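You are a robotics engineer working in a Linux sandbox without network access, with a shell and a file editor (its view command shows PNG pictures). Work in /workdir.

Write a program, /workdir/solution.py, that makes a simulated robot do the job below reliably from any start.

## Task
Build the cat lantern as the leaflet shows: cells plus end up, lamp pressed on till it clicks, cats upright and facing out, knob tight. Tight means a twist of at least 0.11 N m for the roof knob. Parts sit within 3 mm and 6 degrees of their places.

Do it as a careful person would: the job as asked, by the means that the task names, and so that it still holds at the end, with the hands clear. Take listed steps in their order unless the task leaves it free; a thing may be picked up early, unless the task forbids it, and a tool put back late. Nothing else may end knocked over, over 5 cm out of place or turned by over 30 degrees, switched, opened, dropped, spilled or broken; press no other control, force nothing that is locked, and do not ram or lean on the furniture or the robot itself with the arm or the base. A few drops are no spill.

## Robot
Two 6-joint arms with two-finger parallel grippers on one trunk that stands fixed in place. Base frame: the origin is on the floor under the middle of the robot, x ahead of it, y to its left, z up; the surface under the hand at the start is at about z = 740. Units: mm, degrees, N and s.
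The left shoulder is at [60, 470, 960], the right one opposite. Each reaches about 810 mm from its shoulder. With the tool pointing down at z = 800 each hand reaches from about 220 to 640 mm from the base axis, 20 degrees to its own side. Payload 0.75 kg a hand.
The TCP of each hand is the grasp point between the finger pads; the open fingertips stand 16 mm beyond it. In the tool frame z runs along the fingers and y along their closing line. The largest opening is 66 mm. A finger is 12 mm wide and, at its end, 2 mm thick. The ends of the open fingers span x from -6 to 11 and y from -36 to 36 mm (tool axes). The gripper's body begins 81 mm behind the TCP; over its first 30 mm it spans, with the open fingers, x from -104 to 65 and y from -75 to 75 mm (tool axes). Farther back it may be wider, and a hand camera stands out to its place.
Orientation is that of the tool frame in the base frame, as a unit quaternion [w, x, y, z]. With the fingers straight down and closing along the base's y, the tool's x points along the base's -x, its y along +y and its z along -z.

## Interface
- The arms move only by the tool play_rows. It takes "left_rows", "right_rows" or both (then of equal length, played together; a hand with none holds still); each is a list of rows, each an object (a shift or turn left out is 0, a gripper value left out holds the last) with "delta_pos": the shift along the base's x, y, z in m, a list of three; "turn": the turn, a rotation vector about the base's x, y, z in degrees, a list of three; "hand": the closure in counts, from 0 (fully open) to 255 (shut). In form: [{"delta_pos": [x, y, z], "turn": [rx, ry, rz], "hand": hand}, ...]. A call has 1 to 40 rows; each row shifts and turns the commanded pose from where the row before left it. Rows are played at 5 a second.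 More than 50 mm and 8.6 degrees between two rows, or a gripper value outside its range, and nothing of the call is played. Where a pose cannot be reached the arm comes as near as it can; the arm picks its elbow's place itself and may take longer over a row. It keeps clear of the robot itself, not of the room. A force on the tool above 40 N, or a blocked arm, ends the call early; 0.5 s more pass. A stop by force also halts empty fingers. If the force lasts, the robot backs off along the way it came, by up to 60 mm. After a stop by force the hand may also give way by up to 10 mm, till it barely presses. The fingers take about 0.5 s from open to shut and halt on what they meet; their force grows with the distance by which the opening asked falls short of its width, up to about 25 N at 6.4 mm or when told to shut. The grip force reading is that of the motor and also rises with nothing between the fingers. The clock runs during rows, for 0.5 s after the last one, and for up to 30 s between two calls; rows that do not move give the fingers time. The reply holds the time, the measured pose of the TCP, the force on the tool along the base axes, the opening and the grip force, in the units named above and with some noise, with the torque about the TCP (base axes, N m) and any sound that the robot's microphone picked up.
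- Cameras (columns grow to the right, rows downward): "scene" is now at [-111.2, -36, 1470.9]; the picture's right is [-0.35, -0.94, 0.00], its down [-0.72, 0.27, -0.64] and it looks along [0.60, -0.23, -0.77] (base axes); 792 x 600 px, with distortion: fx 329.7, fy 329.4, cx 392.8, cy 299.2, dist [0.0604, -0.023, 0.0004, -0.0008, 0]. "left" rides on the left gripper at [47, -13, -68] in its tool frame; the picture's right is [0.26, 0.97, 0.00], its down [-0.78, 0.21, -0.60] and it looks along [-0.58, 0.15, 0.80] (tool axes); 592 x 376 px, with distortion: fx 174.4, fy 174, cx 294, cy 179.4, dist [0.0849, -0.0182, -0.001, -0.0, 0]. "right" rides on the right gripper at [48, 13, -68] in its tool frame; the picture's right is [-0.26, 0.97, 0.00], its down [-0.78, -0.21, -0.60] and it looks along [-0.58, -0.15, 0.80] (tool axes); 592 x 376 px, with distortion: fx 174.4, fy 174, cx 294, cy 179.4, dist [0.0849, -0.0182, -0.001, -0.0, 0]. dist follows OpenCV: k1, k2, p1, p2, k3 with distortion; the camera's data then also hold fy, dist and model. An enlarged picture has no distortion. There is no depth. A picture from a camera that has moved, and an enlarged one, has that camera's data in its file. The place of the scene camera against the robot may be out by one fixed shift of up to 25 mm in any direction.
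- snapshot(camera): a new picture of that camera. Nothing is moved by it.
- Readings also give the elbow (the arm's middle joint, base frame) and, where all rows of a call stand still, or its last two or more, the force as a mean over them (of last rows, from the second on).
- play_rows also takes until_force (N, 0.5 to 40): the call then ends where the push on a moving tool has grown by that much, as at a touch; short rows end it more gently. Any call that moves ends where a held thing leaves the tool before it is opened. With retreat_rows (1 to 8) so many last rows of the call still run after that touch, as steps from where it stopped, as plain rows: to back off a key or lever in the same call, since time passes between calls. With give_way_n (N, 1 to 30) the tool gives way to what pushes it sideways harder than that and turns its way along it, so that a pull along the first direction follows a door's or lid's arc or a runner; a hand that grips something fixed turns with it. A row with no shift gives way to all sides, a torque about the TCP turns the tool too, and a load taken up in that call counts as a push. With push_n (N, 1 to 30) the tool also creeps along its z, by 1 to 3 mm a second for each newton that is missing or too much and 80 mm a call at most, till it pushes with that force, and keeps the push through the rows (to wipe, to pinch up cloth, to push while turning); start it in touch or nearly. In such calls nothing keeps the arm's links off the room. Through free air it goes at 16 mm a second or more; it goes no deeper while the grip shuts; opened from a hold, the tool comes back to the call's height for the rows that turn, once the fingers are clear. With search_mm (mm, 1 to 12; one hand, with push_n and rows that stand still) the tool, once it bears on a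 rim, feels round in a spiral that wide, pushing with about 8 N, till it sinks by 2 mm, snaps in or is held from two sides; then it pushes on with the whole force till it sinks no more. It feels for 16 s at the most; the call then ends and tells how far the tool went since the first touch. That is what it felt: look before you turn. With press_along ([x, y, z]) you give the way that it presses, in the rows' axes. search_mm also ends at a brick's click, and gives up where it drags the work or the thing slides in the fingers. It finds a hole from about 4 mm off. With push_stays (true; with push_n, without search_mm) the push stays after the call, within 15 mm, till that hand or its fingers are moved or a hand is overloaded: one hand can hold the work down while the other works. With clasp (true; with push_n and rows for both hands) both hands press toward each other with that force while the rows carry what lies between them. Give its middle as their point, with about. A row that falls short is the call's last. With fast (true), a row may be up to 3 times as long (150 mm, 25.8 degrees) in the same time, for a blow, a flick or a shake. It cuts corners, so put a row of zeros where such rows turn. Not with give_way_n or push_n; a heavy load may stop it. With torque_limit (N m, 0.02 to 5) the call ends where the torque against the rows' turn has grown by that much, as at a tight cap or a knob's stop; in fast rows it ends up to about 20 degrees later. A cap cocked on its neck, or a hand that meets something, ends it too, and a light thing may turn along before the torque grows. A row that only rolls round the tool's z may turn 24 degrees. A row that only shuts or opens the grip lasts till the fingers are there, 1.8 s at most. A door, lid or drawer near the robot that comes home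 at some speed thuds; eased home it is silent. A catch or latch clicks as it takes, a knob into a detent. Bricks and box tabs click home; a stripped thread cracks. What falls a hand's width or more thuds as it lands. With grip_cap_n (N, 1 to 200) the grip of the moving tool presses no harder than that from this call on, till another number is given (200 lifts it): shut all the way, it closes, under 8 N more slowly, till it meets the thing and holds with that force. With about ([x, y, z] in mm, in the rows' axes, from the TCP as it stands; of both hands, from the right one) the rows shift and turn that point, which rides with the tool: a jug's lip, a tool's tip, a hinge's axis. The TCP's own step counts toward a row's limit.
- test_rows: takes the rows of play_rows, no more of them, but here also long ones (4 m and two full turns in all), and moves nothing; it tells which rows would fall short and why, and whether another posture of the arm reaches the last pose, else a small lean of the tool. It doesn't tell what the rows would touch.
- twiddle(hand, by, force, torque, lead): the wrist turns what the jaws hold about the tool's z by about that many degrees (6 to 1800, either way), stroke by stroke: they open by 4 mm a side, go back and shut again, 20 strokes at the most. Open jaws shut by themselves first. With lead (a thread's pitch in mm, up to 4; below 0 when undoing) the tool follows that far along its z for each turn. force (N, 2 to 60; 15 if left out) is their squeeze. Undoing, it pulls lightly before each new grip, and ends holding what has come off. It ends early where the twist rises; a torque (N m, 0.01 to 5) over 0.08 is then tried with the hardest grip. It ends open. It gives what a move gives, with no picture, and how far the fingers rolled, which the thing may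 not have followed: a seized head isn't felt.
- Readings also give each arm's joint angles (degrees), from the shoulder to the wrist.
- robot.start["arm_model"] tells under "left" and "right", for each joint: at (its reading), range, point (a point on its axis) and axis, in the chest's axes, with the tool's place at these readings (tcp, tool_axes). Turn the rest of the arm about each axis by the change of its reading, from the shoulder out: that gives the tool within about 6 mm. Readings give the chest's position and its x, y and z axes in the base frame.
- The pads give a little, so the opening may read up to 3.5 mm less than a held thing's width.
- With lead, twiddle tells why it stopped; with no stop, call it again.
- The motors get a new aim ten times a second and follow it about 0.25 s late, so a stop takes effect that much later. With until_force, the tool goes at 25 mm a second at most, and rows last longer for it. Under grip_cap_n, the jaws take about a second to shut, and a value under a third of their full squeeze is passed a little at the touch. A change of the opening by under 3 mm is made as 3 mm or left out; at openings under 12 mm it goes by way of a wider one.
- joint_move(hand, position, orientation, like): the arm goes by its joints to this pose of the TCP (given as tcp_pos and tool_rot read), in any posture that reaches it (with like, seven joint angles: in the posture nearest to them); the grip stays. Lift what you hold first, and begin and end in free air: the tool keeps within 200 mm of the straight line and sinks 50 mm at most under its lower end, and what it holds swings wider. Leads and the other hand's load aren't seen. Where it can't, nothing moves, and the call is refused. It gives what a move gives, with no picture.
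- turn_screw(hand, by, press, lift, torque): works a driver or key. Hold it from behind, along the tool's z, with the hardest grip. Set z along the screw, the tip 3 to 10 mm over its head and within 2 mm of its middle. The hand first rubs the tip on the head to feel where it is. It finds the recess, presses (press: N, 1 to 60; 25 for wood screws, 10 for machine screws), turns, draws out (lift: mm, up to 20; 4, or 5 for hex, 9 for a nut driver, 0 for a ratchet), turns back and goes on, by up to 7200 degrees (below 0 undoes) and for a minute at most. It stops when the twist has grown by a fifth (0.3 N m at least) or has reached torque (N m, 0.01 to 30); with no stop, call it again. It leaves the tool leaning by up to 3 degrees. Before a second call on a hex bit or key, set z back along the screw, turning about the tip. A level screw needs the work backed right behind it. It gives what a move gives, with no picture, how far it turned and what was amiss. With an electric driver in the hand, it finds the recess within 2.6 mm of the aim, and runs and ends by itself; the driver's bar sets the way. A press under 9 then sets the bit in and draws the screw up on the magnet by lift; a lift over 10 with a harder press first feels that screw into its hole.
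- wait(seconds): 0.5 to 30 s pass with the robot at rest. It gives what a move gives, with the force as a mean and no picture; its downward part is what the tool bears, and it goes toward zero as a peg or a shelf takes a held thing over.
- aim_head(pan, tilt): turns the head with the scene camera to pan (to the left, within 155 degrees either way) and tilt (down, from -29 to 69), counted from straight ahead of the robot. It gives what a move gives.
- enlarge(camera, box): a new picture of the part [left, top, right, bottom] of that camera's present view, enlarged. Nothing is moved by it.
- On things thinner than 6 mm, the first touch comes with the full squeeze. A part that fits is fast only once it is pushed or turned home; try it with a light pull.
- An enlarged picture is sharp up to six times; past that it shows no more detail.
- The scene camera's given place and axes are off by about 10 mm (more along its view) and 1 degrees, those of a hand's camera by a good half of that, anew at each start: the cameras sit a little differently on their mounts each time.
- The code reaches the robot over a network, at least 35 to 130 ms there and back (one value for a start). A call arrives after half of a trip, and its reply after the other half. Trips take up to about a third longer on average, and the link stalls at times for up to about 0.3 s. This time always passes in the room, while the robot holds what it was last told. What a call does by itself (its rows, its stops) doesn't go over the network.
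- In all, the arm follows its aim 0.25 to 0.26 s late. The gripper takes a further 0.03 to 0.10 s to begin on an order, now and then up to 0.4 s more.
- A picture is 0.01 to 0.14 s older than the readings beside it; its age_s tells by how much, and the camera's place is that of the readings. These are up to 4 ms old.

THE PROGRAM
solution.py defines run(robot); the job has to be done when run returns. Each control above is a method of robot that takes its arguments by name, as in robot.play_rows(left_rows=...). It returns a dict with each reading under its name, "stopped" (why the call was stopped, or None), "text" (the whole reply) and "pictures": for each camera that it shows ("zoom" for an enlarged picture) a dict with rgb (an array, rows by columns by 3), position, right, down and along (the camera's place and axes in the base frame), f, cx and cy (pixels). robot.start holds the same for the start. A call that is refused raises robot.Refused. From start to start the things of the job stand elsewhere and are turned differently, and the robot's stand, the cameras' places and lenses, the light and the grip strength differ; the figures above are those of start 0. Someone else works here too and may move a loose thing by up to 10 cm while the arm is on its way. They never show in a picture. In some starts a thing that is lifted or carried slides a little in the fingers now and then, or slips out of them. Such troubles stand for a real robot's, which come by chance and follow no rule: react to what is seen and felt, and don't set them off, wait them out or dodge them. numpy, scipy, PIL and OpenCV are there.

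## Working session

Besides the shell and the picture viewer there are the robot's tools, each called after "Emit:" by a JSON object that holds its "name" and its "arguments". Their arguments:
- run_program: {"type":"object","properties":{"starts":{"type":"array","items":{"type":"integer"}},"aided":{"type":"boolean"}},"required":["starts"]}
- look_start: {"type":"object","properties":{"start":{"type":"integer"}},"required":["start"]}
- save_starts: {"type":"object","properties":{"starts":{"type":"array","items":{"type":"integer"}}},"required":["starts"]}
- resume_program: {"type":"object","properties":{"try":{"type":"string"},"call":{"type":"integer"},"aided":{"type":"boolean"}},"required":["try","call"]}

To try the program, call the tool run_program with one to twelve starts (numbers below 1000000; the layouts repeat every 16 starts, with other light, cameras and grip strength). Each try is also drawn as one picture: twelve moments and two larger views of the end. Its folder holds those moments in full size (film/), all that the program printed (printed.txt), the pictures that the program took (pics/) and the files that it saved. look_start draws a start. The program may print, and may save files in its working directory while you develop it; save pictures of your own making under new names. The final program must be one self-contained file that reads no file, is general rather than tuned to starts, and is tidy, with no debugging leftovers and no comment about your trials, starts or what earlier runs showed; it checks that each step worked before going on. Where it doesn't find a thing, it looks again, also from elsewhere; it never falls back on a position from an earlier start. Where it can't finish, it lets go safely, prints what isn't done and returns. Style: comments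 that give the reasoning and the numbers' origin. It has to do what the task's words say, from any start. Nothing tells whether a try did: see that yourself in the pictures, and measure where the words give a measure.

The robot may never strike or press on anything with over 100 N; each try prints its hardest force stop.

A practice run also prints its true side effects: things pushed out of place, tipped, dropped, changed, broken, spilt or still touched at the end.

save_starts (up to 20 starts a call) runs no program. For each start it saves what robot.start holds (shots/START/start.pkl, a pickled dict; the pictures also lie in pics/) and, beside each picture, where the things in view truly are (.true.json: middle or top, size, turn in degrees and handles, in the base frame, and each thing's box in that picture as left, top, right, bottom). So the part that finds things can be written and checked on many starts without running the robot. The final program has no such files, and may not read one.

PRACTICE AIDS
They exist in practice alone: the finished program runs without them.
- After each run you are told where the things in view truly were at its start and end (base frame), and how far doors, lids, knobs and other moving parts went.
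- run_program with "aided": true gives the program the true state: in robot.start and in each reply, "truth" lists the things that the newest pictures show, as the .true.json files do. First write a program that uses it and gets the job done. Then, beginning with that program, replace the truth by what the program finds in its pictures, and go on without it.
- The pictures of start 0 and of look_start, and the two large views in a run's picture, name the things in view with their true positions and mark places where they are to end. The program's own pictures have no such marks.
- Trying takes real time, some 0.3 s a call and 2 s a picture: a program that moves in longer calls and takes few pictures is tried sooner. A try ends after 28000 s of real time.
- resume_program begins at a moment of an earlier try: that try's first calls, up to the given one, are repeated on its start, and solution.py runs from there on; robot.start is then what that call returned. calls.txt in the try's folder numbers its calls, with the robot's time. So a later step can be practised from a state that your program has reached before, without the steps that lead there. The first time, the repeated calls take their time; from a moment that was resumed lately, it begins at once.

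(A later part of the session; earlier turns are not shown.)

Emit:
{"name": "run_program", "arguments": {"starts": [10]}}

```text
start 10: the program ran to its end; ended at 637 s after 306 calls; force stops 0; side effects: none; picture: runs/007_start10/film.png
truly, at the start (base frame, mm): alkaline cell middle [349.0, 317.0, 779.0], turned -146.0 degrees; alkaline cell middle [284.0, 209.0, 779.0], turned -177.0 degrees; alkaline cell middle [287.0, 61.0, 779.0], turned 7.0 degrees; lamp diffuser middle [265.0, -49.0, 763.0], turned -47.0 degrees; corner post middle [382.0, 142.0, 801.0], turned -90.0 degrees; corner post middle [382.0, 92.0, 801.0], turned -90.0 degrees; corner post middle [437.0, 142.0, 801.0], turned -90.0 degrees; corner post middle [437.0, 92.0, 801.0], turned -90.0 degrees; corner post middle [492.0, 142.0, 801.0], turned -90.0 degrees; corner post middle [492.0, 92.0, 801.0], turned -90.0 degrees; cat panel middle [383.0, 295.0, 789.0], turned -90.0 degrees; cat panel middle [383.0, 215.0, 789.0], turned -90.0 degrees; cat panel middle [438.0, 295.0, 789.0], turned -90.0 degrees; cat panel middle [438.0, 215.0, 789.0], turned -90.0 degrees; cat panel middle [493.0, 295.0, 789.0], turned -90.0 degrees; cat panel middle [493.0, 215.0, 789.0], turned -90.0 degrees
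truly, at the end (base frame, mm): alkaline cell middle [349.0, 317.0, 779.0], turned -146.0 degrees; alkaline cell middle [284.0, 209.0, 779.0], turned -177.0 degrees; alkaline cell middle [289.0, 60.0, 779.0], turned 7.0 degrees; lamp diffuser middle [265.0, -48.0, 763.0], turned -48.0 degrees; corner post middle [382.0, 142.0, 801.0], turned -90.0 degrees; corner post middle [382.0, 92.0, 801.0], turned -90.0 degrees; corner post middle [437.0, 142.0, 801.0], turned -90.0 degrees; corner post middle [437.0, 92.0, 801.0], turned -90.0 degrees; corner post middle [492.0, 142.0, 801.0], turned -90.0 degrees; corner post middle [492.0, 92.0, 801.0], turned -90.0 degrees; cat panel middle [413.0, 293.0, 780.0], turned -90.0 degrees; cat panel middle [384.0, 215.0, 789.0], turned -90.0 degrees; cat panel middle [440.0, 295.0, 789.0], turned -90.0 degrees; cat panel middle [439.0, 215.0, 789.0], turned -90.0 degrees; cat panel middle [494.0, 295.0, 789.0], turned -90.0 degrees; cat panel middle [494.0, 215.0, 789.0], turned -90.0 degrees
 630.6 #302 settle [-0.24  0.3  -0.6 ] [ 0.11 -0.08 -0.18] [ 0.09  0.05  0.06 -0.16 -0.06  0.01]
 632.8 #303 down [ -0.96   3.66 -11.95  -1.07  -0.56  -0.07] [-3.4  2.6 18.7]
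 636.6 #306 END real 700 cpu 22
```

```bash
cd /workdir; ls runs/007_start10 | head -80 | tr '\n' ' '; ls runs/007_start10/pics | wc -l; cut -c1-170 runs/007_start10/out.txt
```

```text
calls.txt film film.png log.pkl o0006_1.jpg o0008_2.jpg o0010_3.jpg o0012_4.jpg o0014_5.jpg o0017_6.jpg o0019_7.jpg o0021_8.jpg o0023_9.jpg o0025_10.jpg o0033_11.jpg o0041_12.jpg o0042_13.jpg o0045_14.jpg o0046_15.jpg o0050_16.jpg o0051_17.jpg o0059_18.jpg o0066_19.jpg o0074_20.jpg o0075_21.jpg o0078_22.jpg o0079_23.jpg o0083_24.jpg o0084_25.jpg o0096_26.jpg o0105_27.jpg o0112_28.jpg o0113_29.jpg o0116_30.jpg o0117_31.jpg o0121_32.jpg o0122_33.jpg o0134_34.jpg o0139_35.jpg o0145_36.jpg o0146_37.jpg o0149_38.jpg o0150_39.jpg o0154_40.jpg o0155_41.jpg o0168_42.jpg o0174_43.jpg o0180_44.jpg o0181_45.jpg o0184_46.jpg o0185_47.jpg o0189_48.jpg o0190_49.jpg o0202_50.jpg o0209_51.jpg o0217_52.jpg o0218_53.jpg o0221_54.jpg o0222_55.jpg o0226_56.jpg o0227_57.jpg o0239_58.jpg o0242_59.jpg o0248_60.jpg o0249_61.jpg o0252_62.jpg o0253_63.jpg o0257_64.jpg o0258_65.jpg o0270_66.jpg o0275_67.jpg o0283_68.jpg o0284_69.jpg o0287_70.jpg o0288_71.jpg o0292_72.jpg o0293_73.jpg o0306_74.jpg out.txt pics 200
   8.4 #4 travel right 1 [ 52.28   6.02 118.76   0.    30.22  -0.  ]
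  13.9 #6 cal right 0.50 [ 32.95  22.7  -15.77  -0.09  -1.97   5.46]
  13.9 #6 travel right 1 [ 47.15 -19.35 145.46  21.11  10.91  45.34]
  18.9 #8 cal right 0.75 [ 1.81  3.46 -4.48  0.36 -0.2   0.56]
  18.9 #8 travel right 1 [ 79.65  15.44 105.41 -48.66  61.08  78.83]
  23.6 #10 cal right 0.75 [-6.75 -4.52 -1.86  0.97 -1.    0.84]
  23.6 #10 travel right 1 [ 29.54  21.74 102.31  42.45  51.63 -89.01]
  29.6 #12 cal right 0.69 [ 0.32 -0.53 -4.79 -0.69 -0.15  0.16]
  29.6 #12 travel right 1 [ 50.12  19.37  94.75  -0.23  51.71 -87.32]
  33.9 #14 cal right 0.70 [ 0.12  0.61 -1.04 -0.02 -0.02  0.06]
  33.9 #14 [ -0.05  -0.18  -0.18   1.09  -0.48   4.39 -35.68 -16.13  -0.77  -0.04   0.03  -0.28   3.32  -2.82  -8.36  -0.6   -0.1    0.19]
  33.9 #14 travel right 1 [ -5.7  -29.96 116.7    1.    83.31  -5.73]
  40.2 #15 travel left 1 [-46.85  -3.95 125.92   0.    33.03  -0.  ]
  44.8 #17 cal left 0.75 [  7.01 -39.22  -6.68   0.27  -2.04  -1.87]
  44.8 #17 travel left 1 [-35.45 -25.46 152.89 -42.19  12.8  126.73]
  49.9 #19 cal left 0.67 [-7.74 -0.72 -1.61  0.3   0.57 -0.03]
  49.9 #19 travel left 1 [ -72.4     8.5   118.95   50.7    55.69 -125.57]
  57.5 #21 cal left 0.70 [-0.52 -2.    0.23 -0.33 -0.52 -0.02]
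  57.5 #21 travel left 1 [-16.06  11.65 112.55 -42.65  56.51 112.67]
  64.4 #23 cal left 0.74 [-0.37 -0.71  0.06  0.01  0.2  -0.15]
  64.4 #23 travel left 1 [-40.68   9.23 107.54  -2.16  50.03 -70.73]
  70.8 #25 cal left 0.74 [-0.31 -0.3   0.22  0.03  0.02  0.05]
  70.8 #25 [  0.01   0.09   0.03  -0.07  -1.75  -1.8  -40.07 -16.12   0.49  -0.01  -0.09   0.03   0.17   0.74   0.96  -0.26  -0.08  -0.19]
  70.8 #25 travel left 1 [  5.7  -29.96 116.7   -1.    83.31   5.73]
  75.5 #26 travel right 1 [  19.23   19.62  131.34   79.37   41.95 -141.24]
  81.5 #28 travel right 3 [ 65.88  16.18 132.02 -77.96  35.06 121.97]
  89.4 #31 travel right 1 [ 44.62  25.71 101.93  -1.08  53.16  -5.28]
  93.3 #32 settle [-0.22  0.33 -1.02] [-0.41 -0.05  0.07] [-0.15  0.1   0.07  0.52 -0.21 -0.4 ]
  93.3 #33 knob fit (np.float64(0.39204545454545453), 352) [-2.61  2.78  0.11 -0.03  0.04  1.06]
  95.5 #34 settle [-3.36  1.41 -7.66] [-0.28  0.23 -0.13] [ 0.32  0.91  0.25  0.38 -0.93 -0.08]
  97.0 #35 settle [ 0.9   0.81 -0.07] [ 0.07 -0.19  0.23] [ 0.03  0.08 -0.13 -0.1  -0.13  0.32]
  98.4 #36 settle [-0.46 -0.33 -0.36] [0.07 0.04 0.21] [ 0.04 -0.01  0.11 -0.09 -0.06  0.32]
  99.8 #37 settle [-0.05 -0.62 -0.34] [-0.21  0.03 -0.31] [-0.16 -0.    0.1   0.3  -0.06 -0.67]
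 100.8 #38 gripped knob 25.40 33.10 [-1.02  0.55 -0.26  0.2  -0.24  0.31]
 104.6 #40 lifted 25.40
 104.6 #42 travel right 1 [  43.15   11.9   111.13  105.41   49.53 -129.38]
 109.4 #43 travel left 1 [ -36.35    9.14  119.03 -110.35   60.49  134.11]
 115.8 #47 travel right 1 [ 43.15  11.9  111.13 105.41  49.53 160.62]
 125.9 #52 travel left 1 [  5.7  -29.96 116.7   -1.    83.31   5.73]
 132.7 #53 travel right 1 [ 45.3   25.71 101.85  -1.34  53.    -4.13]
 142.5 #55 settle [-0.01  0.3  -0.21] [ 0.04 -0.2   0.01] [ 0.05 -0.05  0.15 -0.06 -0.3   0.1 ]
 144.1 #56 down [-0.23  0.74 -0.11  0.1   0.09 -0.03] [ 1.9  1.8 -2. ]
 147.1 #59 travel right 2 [  42.02   25.64  120.12   75.06   41.96 -133.25]
 153.1 #62 travel right 1 [64.04 33.86 88.   -1.1  58.94 14.16]
 157.6 #63 settle [-0.57  1.03 -0.38] [-0.21 -0.29 -0.04] [ 0.07 -0.06  0.19  0.13 -0.47 -0.04]
 159.0 #64 settle [-1.3   0.68 -0.5 ] [-0.31 -0.1   0.14] [ 0.06 -0.06  0.22  0.31 -0.35  0.04]
 160.4 #65 settle [-0.26 -0.51  0.07] [ 0.14 -0.02 -0.08] [ 0.06 -0.09  0.14 -0.16 -0.03  0.07]
 160.4 #66 dif fit (np.float64(0.5465686274509803), 408) [ 0.62  0.23 -0.32  0.1  -0.03  1.09]
 162.4 #67 settle [-0.25 -0.68 -6.18] [0.06 0.13 0.07] [-0.    0.68  0.13 -0.02 -0.68  0.08]
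 163.8 #68 settle [-0.1   0.81 -0.95] [-0.1   0.16  0.02] [-0.01  0.28 -0.33  0.18  0.16 -0.1 ]
 165.2 #69 settle [-0.14  0.76  0.42] [-0.11 -0.11 -0.1 ] [ 0.03 -0.03 -0.04  0.08 -0.07 -0.12]
 166.6 #70 settle [-0.81 -1.17 -0.39] [0.08 0.31 0.29] [0.01 0.01 0.07 0.02 0.24 0.29]
 168.1 #71 gripped dif 25.90 32.90 [-1.06  0.13 -0.5  -0.07 -0.22 -0.28]
 171.9 #73 lifted 25.90
 171.9 #75 travel right 1 [  43.15   11.9   111.13  105.41   49.53 -129.38]
 176.9 #76 travel left 1 [ -36.79    9.36  118.55 -110.54   60.08  133.97]
 183.3 #80 travel right 1 [ 43.15  11.9  111.13 105.41  49.53 160.62]
 193.4 #85 travel left 1 [  5.7  -29.96 116.7   -1.    83.31   5.73]
 200.2 #86 travel right 1 [63.96 33.95 87.79 -1.11 58.82 13.8 ]
 209.9 #88 settle [-1.8   0.19 -0.08] [-0.11  0.11 -0.43] [ 0.15 -0.05  0.11  0.17  0.01 -0.38]
 211.3 #89 settle [0.31 0.39 0.82] [0.01 0.01 0.01] [-0.01 -0.01 -0.17 -0.    0.2  -0.  ]
 212.7 #90 settle [-0.27  1.21  0.9 ] [-0.04 -0.12  0.  ] [ 0.1  -0.03 -0.16 -0.    0.06  0.1 ]
 214.1 #91 settle [-0.52  0.71  0.51] [-0.11  0.1   0.08] [ 0.04  0.04 -0.19  0.17  0.21  0.02]
 215.5 #92 settle [-0.46  0.31 -0.8 ] [-0.12 -0.09 -0.32] [ 0.03  0.04  0.12  0.11 -0.27 -0.36]
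 217.1 #93 down [-0.94  0.04 -0.62 -0.11 -0.26  0.26] [ 1.7  2.4 -0.3]
 220.2 #96 travel right 1 [ -26.42   -6.69  153.2    62.22   52.7  -139.71]
 225.0 #98 travel right 3 [ 61.61  -9.87 150.77 -57.94  49.94 119.8 ]
 232.8 #101 travel right 1 [ 20.24   4.31 128.43  -1.05  48.06  14.03]
 236.2 #102 settle [-0.95  1.74 -0.21] [-0.37  0.15 -0.29] [ 0.1  -0.    0.06  0.54 -0.04 -0.56]
 237.6 #103 settle [-0.83 -0.58 -0.12] [-0.1   0.31  0.51] [-0.19  0.02  0.01  0.26  0.24  0.14]
 239.0 #104 settle [-0.71 -0.    0.14] [-0.01  0.17 -0.17] [ 0.   -0.03  0.01  0.08  0.18 -0.22]
 239.0 #105 roof fit (np.float64(0.8275862068965517), 377) [-1.05  3.57  3.33 -0.73 -0.74 -0.24]
 241.0 #106 settle [ 0.15  0.05 -5.61] [ 0.1  -0.   -0.14] [ 0.06  0.97  0.16 -0.14 -1.1   0.03]
 242.5 #107 settle [ 0.08  0.86 -0.03] [-0.22 -0.24  0.01] [ 0.06 -0.1   0.16  0.21 -0.36 -0.09]
 243.9 #108 settle [ 0.02 -0.11  0.29] [ 0.06 -0.08 -0.3 ] [ 0.04 -0.08  0.03 -0.14 -0.01 -0.15]
 244.9 #109 gripped roof 26.70 32.90 [-0.1   0.08  0.28 -0.07  0.05  0.3 ]
 248.7 #111 lifted 26.70
 248.7 #113 travel right 1 [  43.15   11.9   111.13  105.41   49.53 -129.38]
 254.0 #114 travel left 1 [ -32.52    7.45  122.81 -108.47   63.98  135.24]
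 260.5 #118 travel right 1 [ 43.15  11.9  111.13 105.41  49.53 160.62]
 270.5 #123 travel left 1 [  5.7  -29.96 116.7   -1.    83.31   5.73]
 277.4 #124 travel right 1 [ 20.9    3.55 128.69  -0.95  48.59  14.92]
 286.4 #126 settle [0.59 0.26 0.89] [-0.03 -0.16 -0.17] [ 0.03 -0.14 -0.05 -0.04  0.03 -0.12]
 287.9 #127 settle [-0.53 -0.14 -0.2 ] [ 0.01 -0.08 -0.01] [ 0.03 -0.08  0.18 -0.05 -0.17  0.06]
 289.2 #128 settle [-0.9  -0.38  0.02] [ 0.06  0.12 -0.54] [ 0.01 -0.07  0.1  -0.03  0.1  -0.51]
 290.6 #129 settle [1.14 0.59 0.19] [-0.19 -0.41  0.1 ] [ 0.   -0.09  0.07  0.06 -0.43  0.06]
 292.1 #130 settle [-0.02  0.07  0.18] [-0.08 -0.06 -0.21] [-0.02 -0.07  0.05  0.09 -0.06 -0.3 ]
 293.7 #131 down [ 0.91 -0.28  0.   -0.06  0.08  0.07] [-1.4 -0.2  1.7]
 297.8 #135 travel right 1 [ 38.15  29.09  95.43  -1.07  56.28 -56.75]
 301.9 #136 settle [-0.69 -1.04 -2.45] [-0.34  0.04  0.32] [-0.14  0.24  0.13  0.21 -0.08  0.06]
 303.3 #137 settle [-0.02  0.8  -0.31] [-0.4  -0.11  0.13] [-0.08  0.25 -0.37  0.4   0.37 -0.17]
 304.7 #138 settle [0.65 0.14 0.37] [-0.02  0.03 -0.04] [-0.03  0.07 -0.22 -0.01  0.18 -0.06]
 304.7 #139 frame fit (np.float64(0.7450331125827815), 906) [-0.04  0.04  0.43 -0.08 -0.12 -0.08]
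 306.7 #140 settle [-0.36  0.48 -5.85] [-0.22 -0.05 -0.11] [-0.    0.78 -0.05  0.23 -0.59 -0.26]
 308.1 #141 settle [-0.26 -0.03  0.35] [ 0.1  -0.1  -0.04] [ 0.01 -0.15  0.2   0.03 -0.2  -0.05]
 309.1 #142 gripped frame 8.80 33.00 [-0.16 -0.19  0.26 -0.1   0.07  0.05]
 312.9 #144 lifted 8.80
 312.9 #146 travel right 1 [  43.15   11.9   111.13  105.41   49.53 -129.38]
 317.2 #147 travel left 1 [ -42.73    4.1   125.68 -116.64   56.59  138.24]
 323.9 #151 travel right 1 [ 43.15  11.9  111.13 105.41  49.53 160.62]
 333.9 #156 travel left 1 [  5.7  -29.96 116.7   -1.    83.31   5.73]
 341.0 #157 travel right 1 [ 38.16  29.2   95.22  -1.07  56.5  -56.69]
 352.5 #160 settle [-1.44 -0.08 -0.99] [-0.12 -0.12 -0.51] [ 0.03 -0.05  0.34  0.21 -0.27 -0.62]
 353.9 #161 settle [-0.67  0.   -0.3 ] [-0.14 -0.   -0.15] [ 0.01  0.02  0.04  0.11  0.05 -0.2 ]
 355.3 #162 settle [-0.13  0.42 -0.29] [ 0.01 -0.14 -0.1 ] [ 0.01  0.01  0.05  0.13 -0.15 -0.18]
 356.7 #163 settle [-0.87 -0.09 -0.3 ] [-0.18 -0.01 -0.1 ] [ 0.    0.    0.07  0.15  0.07 -0.19]
 358.1 #164 settle [ 0.06  0.13 -0.  ] [-0.04 -0.08 -0.09] [-0.03  0.01 -0.01  0.11 -0.01 -0.19]
 359.7 #165 down [-0.57 -0.29 -0.01  0.12 -0.17  0.25] [0.4 1.  1.3]
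 362.7 #168 travel right 1 [ -5.7  -29.96 116.7    1.    83.31  -5.73]
 367.9 #170 travel left 1 [-38.69   2.87 140.34  -0.01  38.49  -6.96]
 371.4 #171 settle [0.77 0.2  0.79] [ 0.09 -0.22 -0.  ] [ 0.19 -0.21  0.04 -0.09 -0.06  0.26]
 372.8 #172 settle [0.13 0.55 0.72] [ 0.02  0.06 -0.22] [ 0.14 -0.14 -0.02 -0.04  0.22 -0.05]
 374.3 #173 settle [ 0.31 -0.08  0.35] [-0.1  -0.09 -0.05] [-0.06 -0.07 -0.02  0.19  0.02 -0.27]
 374.3 #174 lamp fit (np.float64(0.31529850746268656), 536) [ 0.9   1.5   0.35 -0.08 -0.19 -1.18]
 376.3 #175 settle [-0.03  0.12 -5.83] [-0.04 -0.29 -0.33] [-0.05  1.14  0.31  0.18 -1.74 -0.54]
 377.7 #176 settle [0.17 0.37 0.35] [ 0.1  -0.01  0.39] [ 0.17 -0.1   0.04 -0.23  0.04  0.76]
 379.2 #177 gripped lamp 44.20 33.40 [-0.05 -0.61  0.25 -0.07  0.05 -0.27]
 383.1 #179 lifted 44.20
 383.1 #181 travel left 1 [ -42.63   12.35  110.31 -106.53   50.75  126.8 ]
 388.1 #182 travel right 1 [  37.6     9.1   118.92  109.51   58.56 -136.36]
 394.8 #186 travel left 1 [ -42.63   12.35  110.31 -106.53   50.75 -163.2 ]
 404.8 #191 travel right 1 [ -5.7  -29.96 116.7    1.    83.31  -5.73]
 411.6 #192 travel left 2 [-38.48   2.86 140.32   0.09  38.58  -7.1 ]
 421.7 #194 settle [ 1.59 -1.65 -0.77] [ 0.11 -0.2  -0.75] [ 0.01  0.33 -0.3  -0.18 -0.25 -0.58]
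 423.1 #195 settle [-0.47 -1.21  0.84] [ 0.25 -0.17  0.3 ] [-0.1  -0.23  0.07 -0.47 -0.05  0.62]
 424.6 #196 settle [-0.61  0.89  0.7 ] [-0.11  0.21  0.64] [-0.   -0.17  0.03  0.17  0.37  0.48]
 425.9 #197 settle [-0.83  0.36  0.22] [0.07 0.21 0.26] [ 0.02 -0.06  0.02 -0.22  0.24  0.48]
 427.4 #198 settle [-0.42  1.23  0.09] [-0.16  0.1   0.23] [ 0.04 -0.09  0.14  0.31  0.08 -0.  ]
 429.0 #199 down [-1.23 -0.68 -3.51  0.13 -0.22 -0.03] [-2.1  0.7 12.6]
 432.8 #202 travel left 2 [-40.49  20.78 115.6  -60.31  43.93 113.11]
 438.8 #205 travel left 1 [-60.35  31.56  85.58  -0.01  64.55   1.36]
 442.6 #206 settle [-0.47  1.42 -1.21] [-0.04  0.11  0.08] [ 0.02 -0.08  0.4   0.04 -0.21  0.08]
 444.0 #207 settle [-1.62  0.84 -1.11] [ 0.2   0.16 -0.13] [-0.03 -0.06  0.35 -0.23 -0.13 -0.05]
 445.4 #208 settle [ 0.25 -0.99  1.9 ] [ 0.07 -0.08  0.34] [-0.   -0.05 -0.32 -0.08  0.29  0.37]
 445.4 #209 cell fit (np.float64(0.8981818181818182), 275) [-0.11  0.26  0.2  -0.29 -0.03  0.73]
 447.4 #210 settle [ 0.77 -1.   -6.31] [ 0.03 -0.06 -0.06] [ 0.03  0.83 -0.12 -0.03 -0.77 -0.01]
 448.8 #211 settle [ 0.47 -0.42 -0.11] [ 0.03 -0.08 -0.07] [ 0.04  0.06 -0.09 -0.03 -0.05 -0.01]
 450.2 #212 settle [ 0.46 -0.3  -0.2 ] [ 0.03 -0.09 -0.07] [ 0.04  0.05 -0.05 -0.03 -0.09 -0.01]
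 451.6 #213 settle [ 0.28 -0.43  0.91] [ 0.02 -0.17 -0.05] [ 0.01 -0.12  0.01 -0.03 -0.06 -0.02]
 452.6 #214 gripped cell 12.70 32.90 [-0.49 -0.14  0.87 -0.07 -0.13 -0.09]
 456.4 #216 lifted 12.70
 456.4 #218 travel left 1 [ -42.63   12.35  110.31 -106.53   50.75  126.8 ]
 461.3 #219 travel right 1 [  33.34    7.16  123.18  107.47   62.46 -137.6 ]
 467.8 #223 travel left 1 [ -42.63   12.35  110.31 -106.53   50.75 -163.2 ]
 477.9 #228 travel right 1 [ -5.7  -29.96 116.7    1.    83.31  -5.73]
 484.7 #229 travel left 1 [-60.38  31.54  85.74   0.07  64.27   1.2 ]
 494.8 #231 settle [ 0.71 -0.9   0.61] [ 0.09 -0.17 -0.01] [ 0.06  0.01 -0.17 -0.11 -0.02  0.11]
 496.2 #232 settle [-0.34  0.65  0.3 ] [ 0.07  0.3  -0.09] [ 0.04  0.03 -0.12 -0.09  0.39 -0.  ]
 497.6 #233 settle [-0.1   0.56 -1.  ] [ 0.11 -0.04 -0.15] [ 0.07 -0.01  0.24 -0.14 -0.27 -0.  ]
 499.0 #234 settle [-0.01  1.53 -1.19] [-0.08  0.21 -0.12] [ 0.06  0.03  0.21  0.09 -0.03 -0.12]
 500.4 #235 settle [ 0.18  1.17 -0.4 ] [-0.09  0.23  0.01] [ 0.05  0.03  0.04  0.11  0.16 -0.  ]
 502.0 #236 down [-0.67  0.56 -0.73 -0.   -0.28  0.02] [-3.6  4.5 -0.5]
 506.8 #240 travel left 1 [-49.13  34.39  73.34   0.01  73.97  12.55]
 509.2 #241 settle [ 0.07  0.52 -0.07] [ 0.02 -0.24 -0.11] [ 0.07 -0.24  0.43 -0.07 -0.43 -0.02]
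 509.2 #242 post fit (np.float64(0.7588652482269503), 423) [ 0.23 -0.18  0.03 -0.02 -0.14  0.05]
 511.2 #243 settle [-0.79  0.5  -7.68] [0.13 0.22 0.1 ] [ 0.    0.63  0.44 -0.09 -0.84  0.14]
 512.6 #244 settle [-0.25  0.38  0.23] [-0.08  0.09  0.05] [-0.04 -0.06  0.06  0.11  0.07 -0.03]
 513.6 #245 gripped post 15.50 33.20 [-0.4   0.19  0.23  0.03 -0.07 -0.03]
 517.5 #247 lifted 15.50
 517.5 #249 travel left 1 [ -42.63   12.35  110.31 -106.53   50.75  126.8 ]
 522.8 #250 travel right 1 [  27.93    5.42  127.39  104.45   67.08 -138.89]
 529.3 #254 travel left 1 [ -42.63   12.35  110.31 -106.53   50.75 -163.2 ]
 539.4 #259 travel right 1 [ -5.7  -29.96 116.7    1.    83.31  -5.73]
 546.2 #260 travel left 1 [-49.12  34.43  73.3   -0.03  73.89  12.55]
 556.3 #262 settle [ 0.12 -0.72 -1.4 ] [-0.   -0.15 -0.28] [-0.03  0.12  0.06 -0.03 -0.34 -0.29]
 557.7 #263 settle [-0.15 -0.7   0.51] [ 0.02 -0.13  0.2 ] [-0.05 -0.04 -0.03 -0.05 -0.05  0.17]
 559.1 #264 settle [-0.4  -0.37  0.42] [ 0.06  0.01 -0.11] [-0.04 -0.01 -0.06 -0.06  0.1  -0.13]
 560.5 #265 settle [-0.08 -0.38  0.32] [-0.01 -0.05 -0.08] [-0.03 -0.01 -0.04 -0.    0.01 -0.11]
 561.9 #266 settle [ 0.57 -0.38  0.42] [-0.02 -0.16  0.33] [ 0.02 -0.02 -0.05 -0.01 -0.09  0.36]
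 564.1 #267 down [ 0.34 -0.27 -0.89 -0.05 -0.02  0.09] [ 2.7 -3.5  1.1]
 568.6 #271 travel left 1 [-28.46  13.58 110.93   0.03  57.2   63.24]
 571.3 #272 settle [-2.46 -1.48 -2.87] [0.61 0.21 0.27] [-0.32  0.44 -0.01 -0.14  0.2   0.03]
 572.7 #273 settle [-0.27 -0.61 -0.1 ] [ 0.05 -0.1  -0.21] [-0.04  0.02 -0.   -0.13 -0.02 -0.18]
 574.1 #274 settle [-0.26 -0.32 -0.1 ] [ 0.05 -0.07 -0.1 ] [-0.01  0.01  0.01 -0.1  -0.01 -0.05]
 574.1 #275 panel fit (np.float64(0.8601036269430051), 193) [ 0.62 -0.2   0.13 -0.08  0.07 -0.13]
 576.0 #276 settle [-0.46  0.52 -6.12] [ 0.02 -0.01 -0.2 ] [ 0.04  0.69  0.4  -0.02 -1.08 -0.14]
 577.5 #277 settle [-0.26  0.52  0.8 ] [-0.02  0.05 -0.09] [ 0.02 -0.17  0.08  0.07  0.09 -0.12]
 578.9 #278 settle [ 0.95 -0.78  0.8 ] [-0.05  0.02 -0.11] [-0.06  0.05 -0.3   0.06  0.21 -0.21]
 580.2 #279 settle [ 1.39 -1.    0.52] [-0.25 -0.08 -0.1 ] [-0.06  0.04 -0.2   0.07 -0.1  -0.21]
 581.2 #280 gripped panel 1.80 32.70 [ 0.96 -1.28  0.42  0.19  0.25 -0.24]
 585.0 #282 lifted 1.80
 585.0 #284 travel left 1 [ -42.63   12.35  110.31 -106.53   50.75  126.8 ]
 589.3 #285 travel right 1 [  30.19    6.06  125.77  105.76   65.19 -138.38]
 595.8 #289 travel left 1 [ -42.63   12.35  110.31 -106.53   50.75 -163.2 ]
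 606.0 #294 travel right 1 [ -5.7  -29.96 116.7    1.    83.31  -5.73]
 612.9 #295 travel left 2 [-28.45  13.63 110.93   0.19  57.44  62.91]
 625.0 #298 settle [ 2.32 -0.61 -0.2 ] [-0.2   0.1  -0.01] [-0.02  0.3  -0.43  0.24  0.   -0.18]
 626.4 #299 settle [0.12 0.29 1.52] [-0.17  0.01  0.09] [-0.01 -0.27  0.06  0.12  0.06  0.01]
 627.8 #300 settle [ 0.74 -0.42  0.61] [-0.26 -0.2  -0.16] [ 0.03 -0.12  0.04 -0.07 -0.24 -0.09]
 629.2 #301 settle [-1.09  1.99 -2.01] [0.39 0.48 0.15] [0.06 0.27 0.06 0.3  0.24 0.02]
 630.6 #302 settle [-0.24  0.3  -0.6 ] [ 0.11 -0.08 -0.18] [ 0.09  0.05  0.06 -0.16 -0.06  0.01]
 632.8 #303 down [ -0.96   3.66 -11.95  -1.07  -0.56  -0.07] [-3.4  2.6 18.7]
 636.6 #306 END real 700 cpu 22
```

```bash
cd /workdir/runs/007_start10; cat > /workdir/ov.py <<'E'
import sys,glob,cv2,numpy as np
# ov.py run out cols scale first last [step] : sheet of overlay pictures by call number
run,out,cols,sc,a,b=sys.argv[1],sys.argv[2],int(sys.argv[3]),float(sys.argv[4]),int(sys.argv[5]),int(sys.argv[6])
d=glob.glob('/workdir/runs/'+run+'*')[0]
fs=sorted(glob.glob(d+'/o[0-9]*_*.jpg'),key=lambda f:[int(x) for x in f.split('/')[-1][1:-4].split('_')])
fs=[f for f in fs if a<=int(f.split('/')[-1][1:5])<=b]
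W=int(592*sc);H=int(400*sc); S=np.zeros((H*((len(fs)+cols-1)//cols),W*cols,3),'u1')
for k,f in enumerate(fs):
    im=cv2.imread(f); s=min(W/im.shape[1],H/im.shape[0]); im=cv2.resize(im,(int(im.shape[1]*s),int(im.shape[0]*s)),interpolation=cv2.INTER_AREA if s<1 else cv2.INTER_CUBIC)
    S[k//cols*H:k//cols*H+im.shape[0],k%cols*W:k%cols*W+im.shape[1]]=im
cv2.imwrite('/workdir/pics/'+out+'.png',S); print(len(fs))
E
cd /workdir; python ov.py 007 a 4 .8 33 96; python ov.py 007 b 4 .8 105 168;  python ov.py 007 c 4 .8 174 239; python ov.py 007 d 4 .8 242 306
```

```text
16
16
16
16
```

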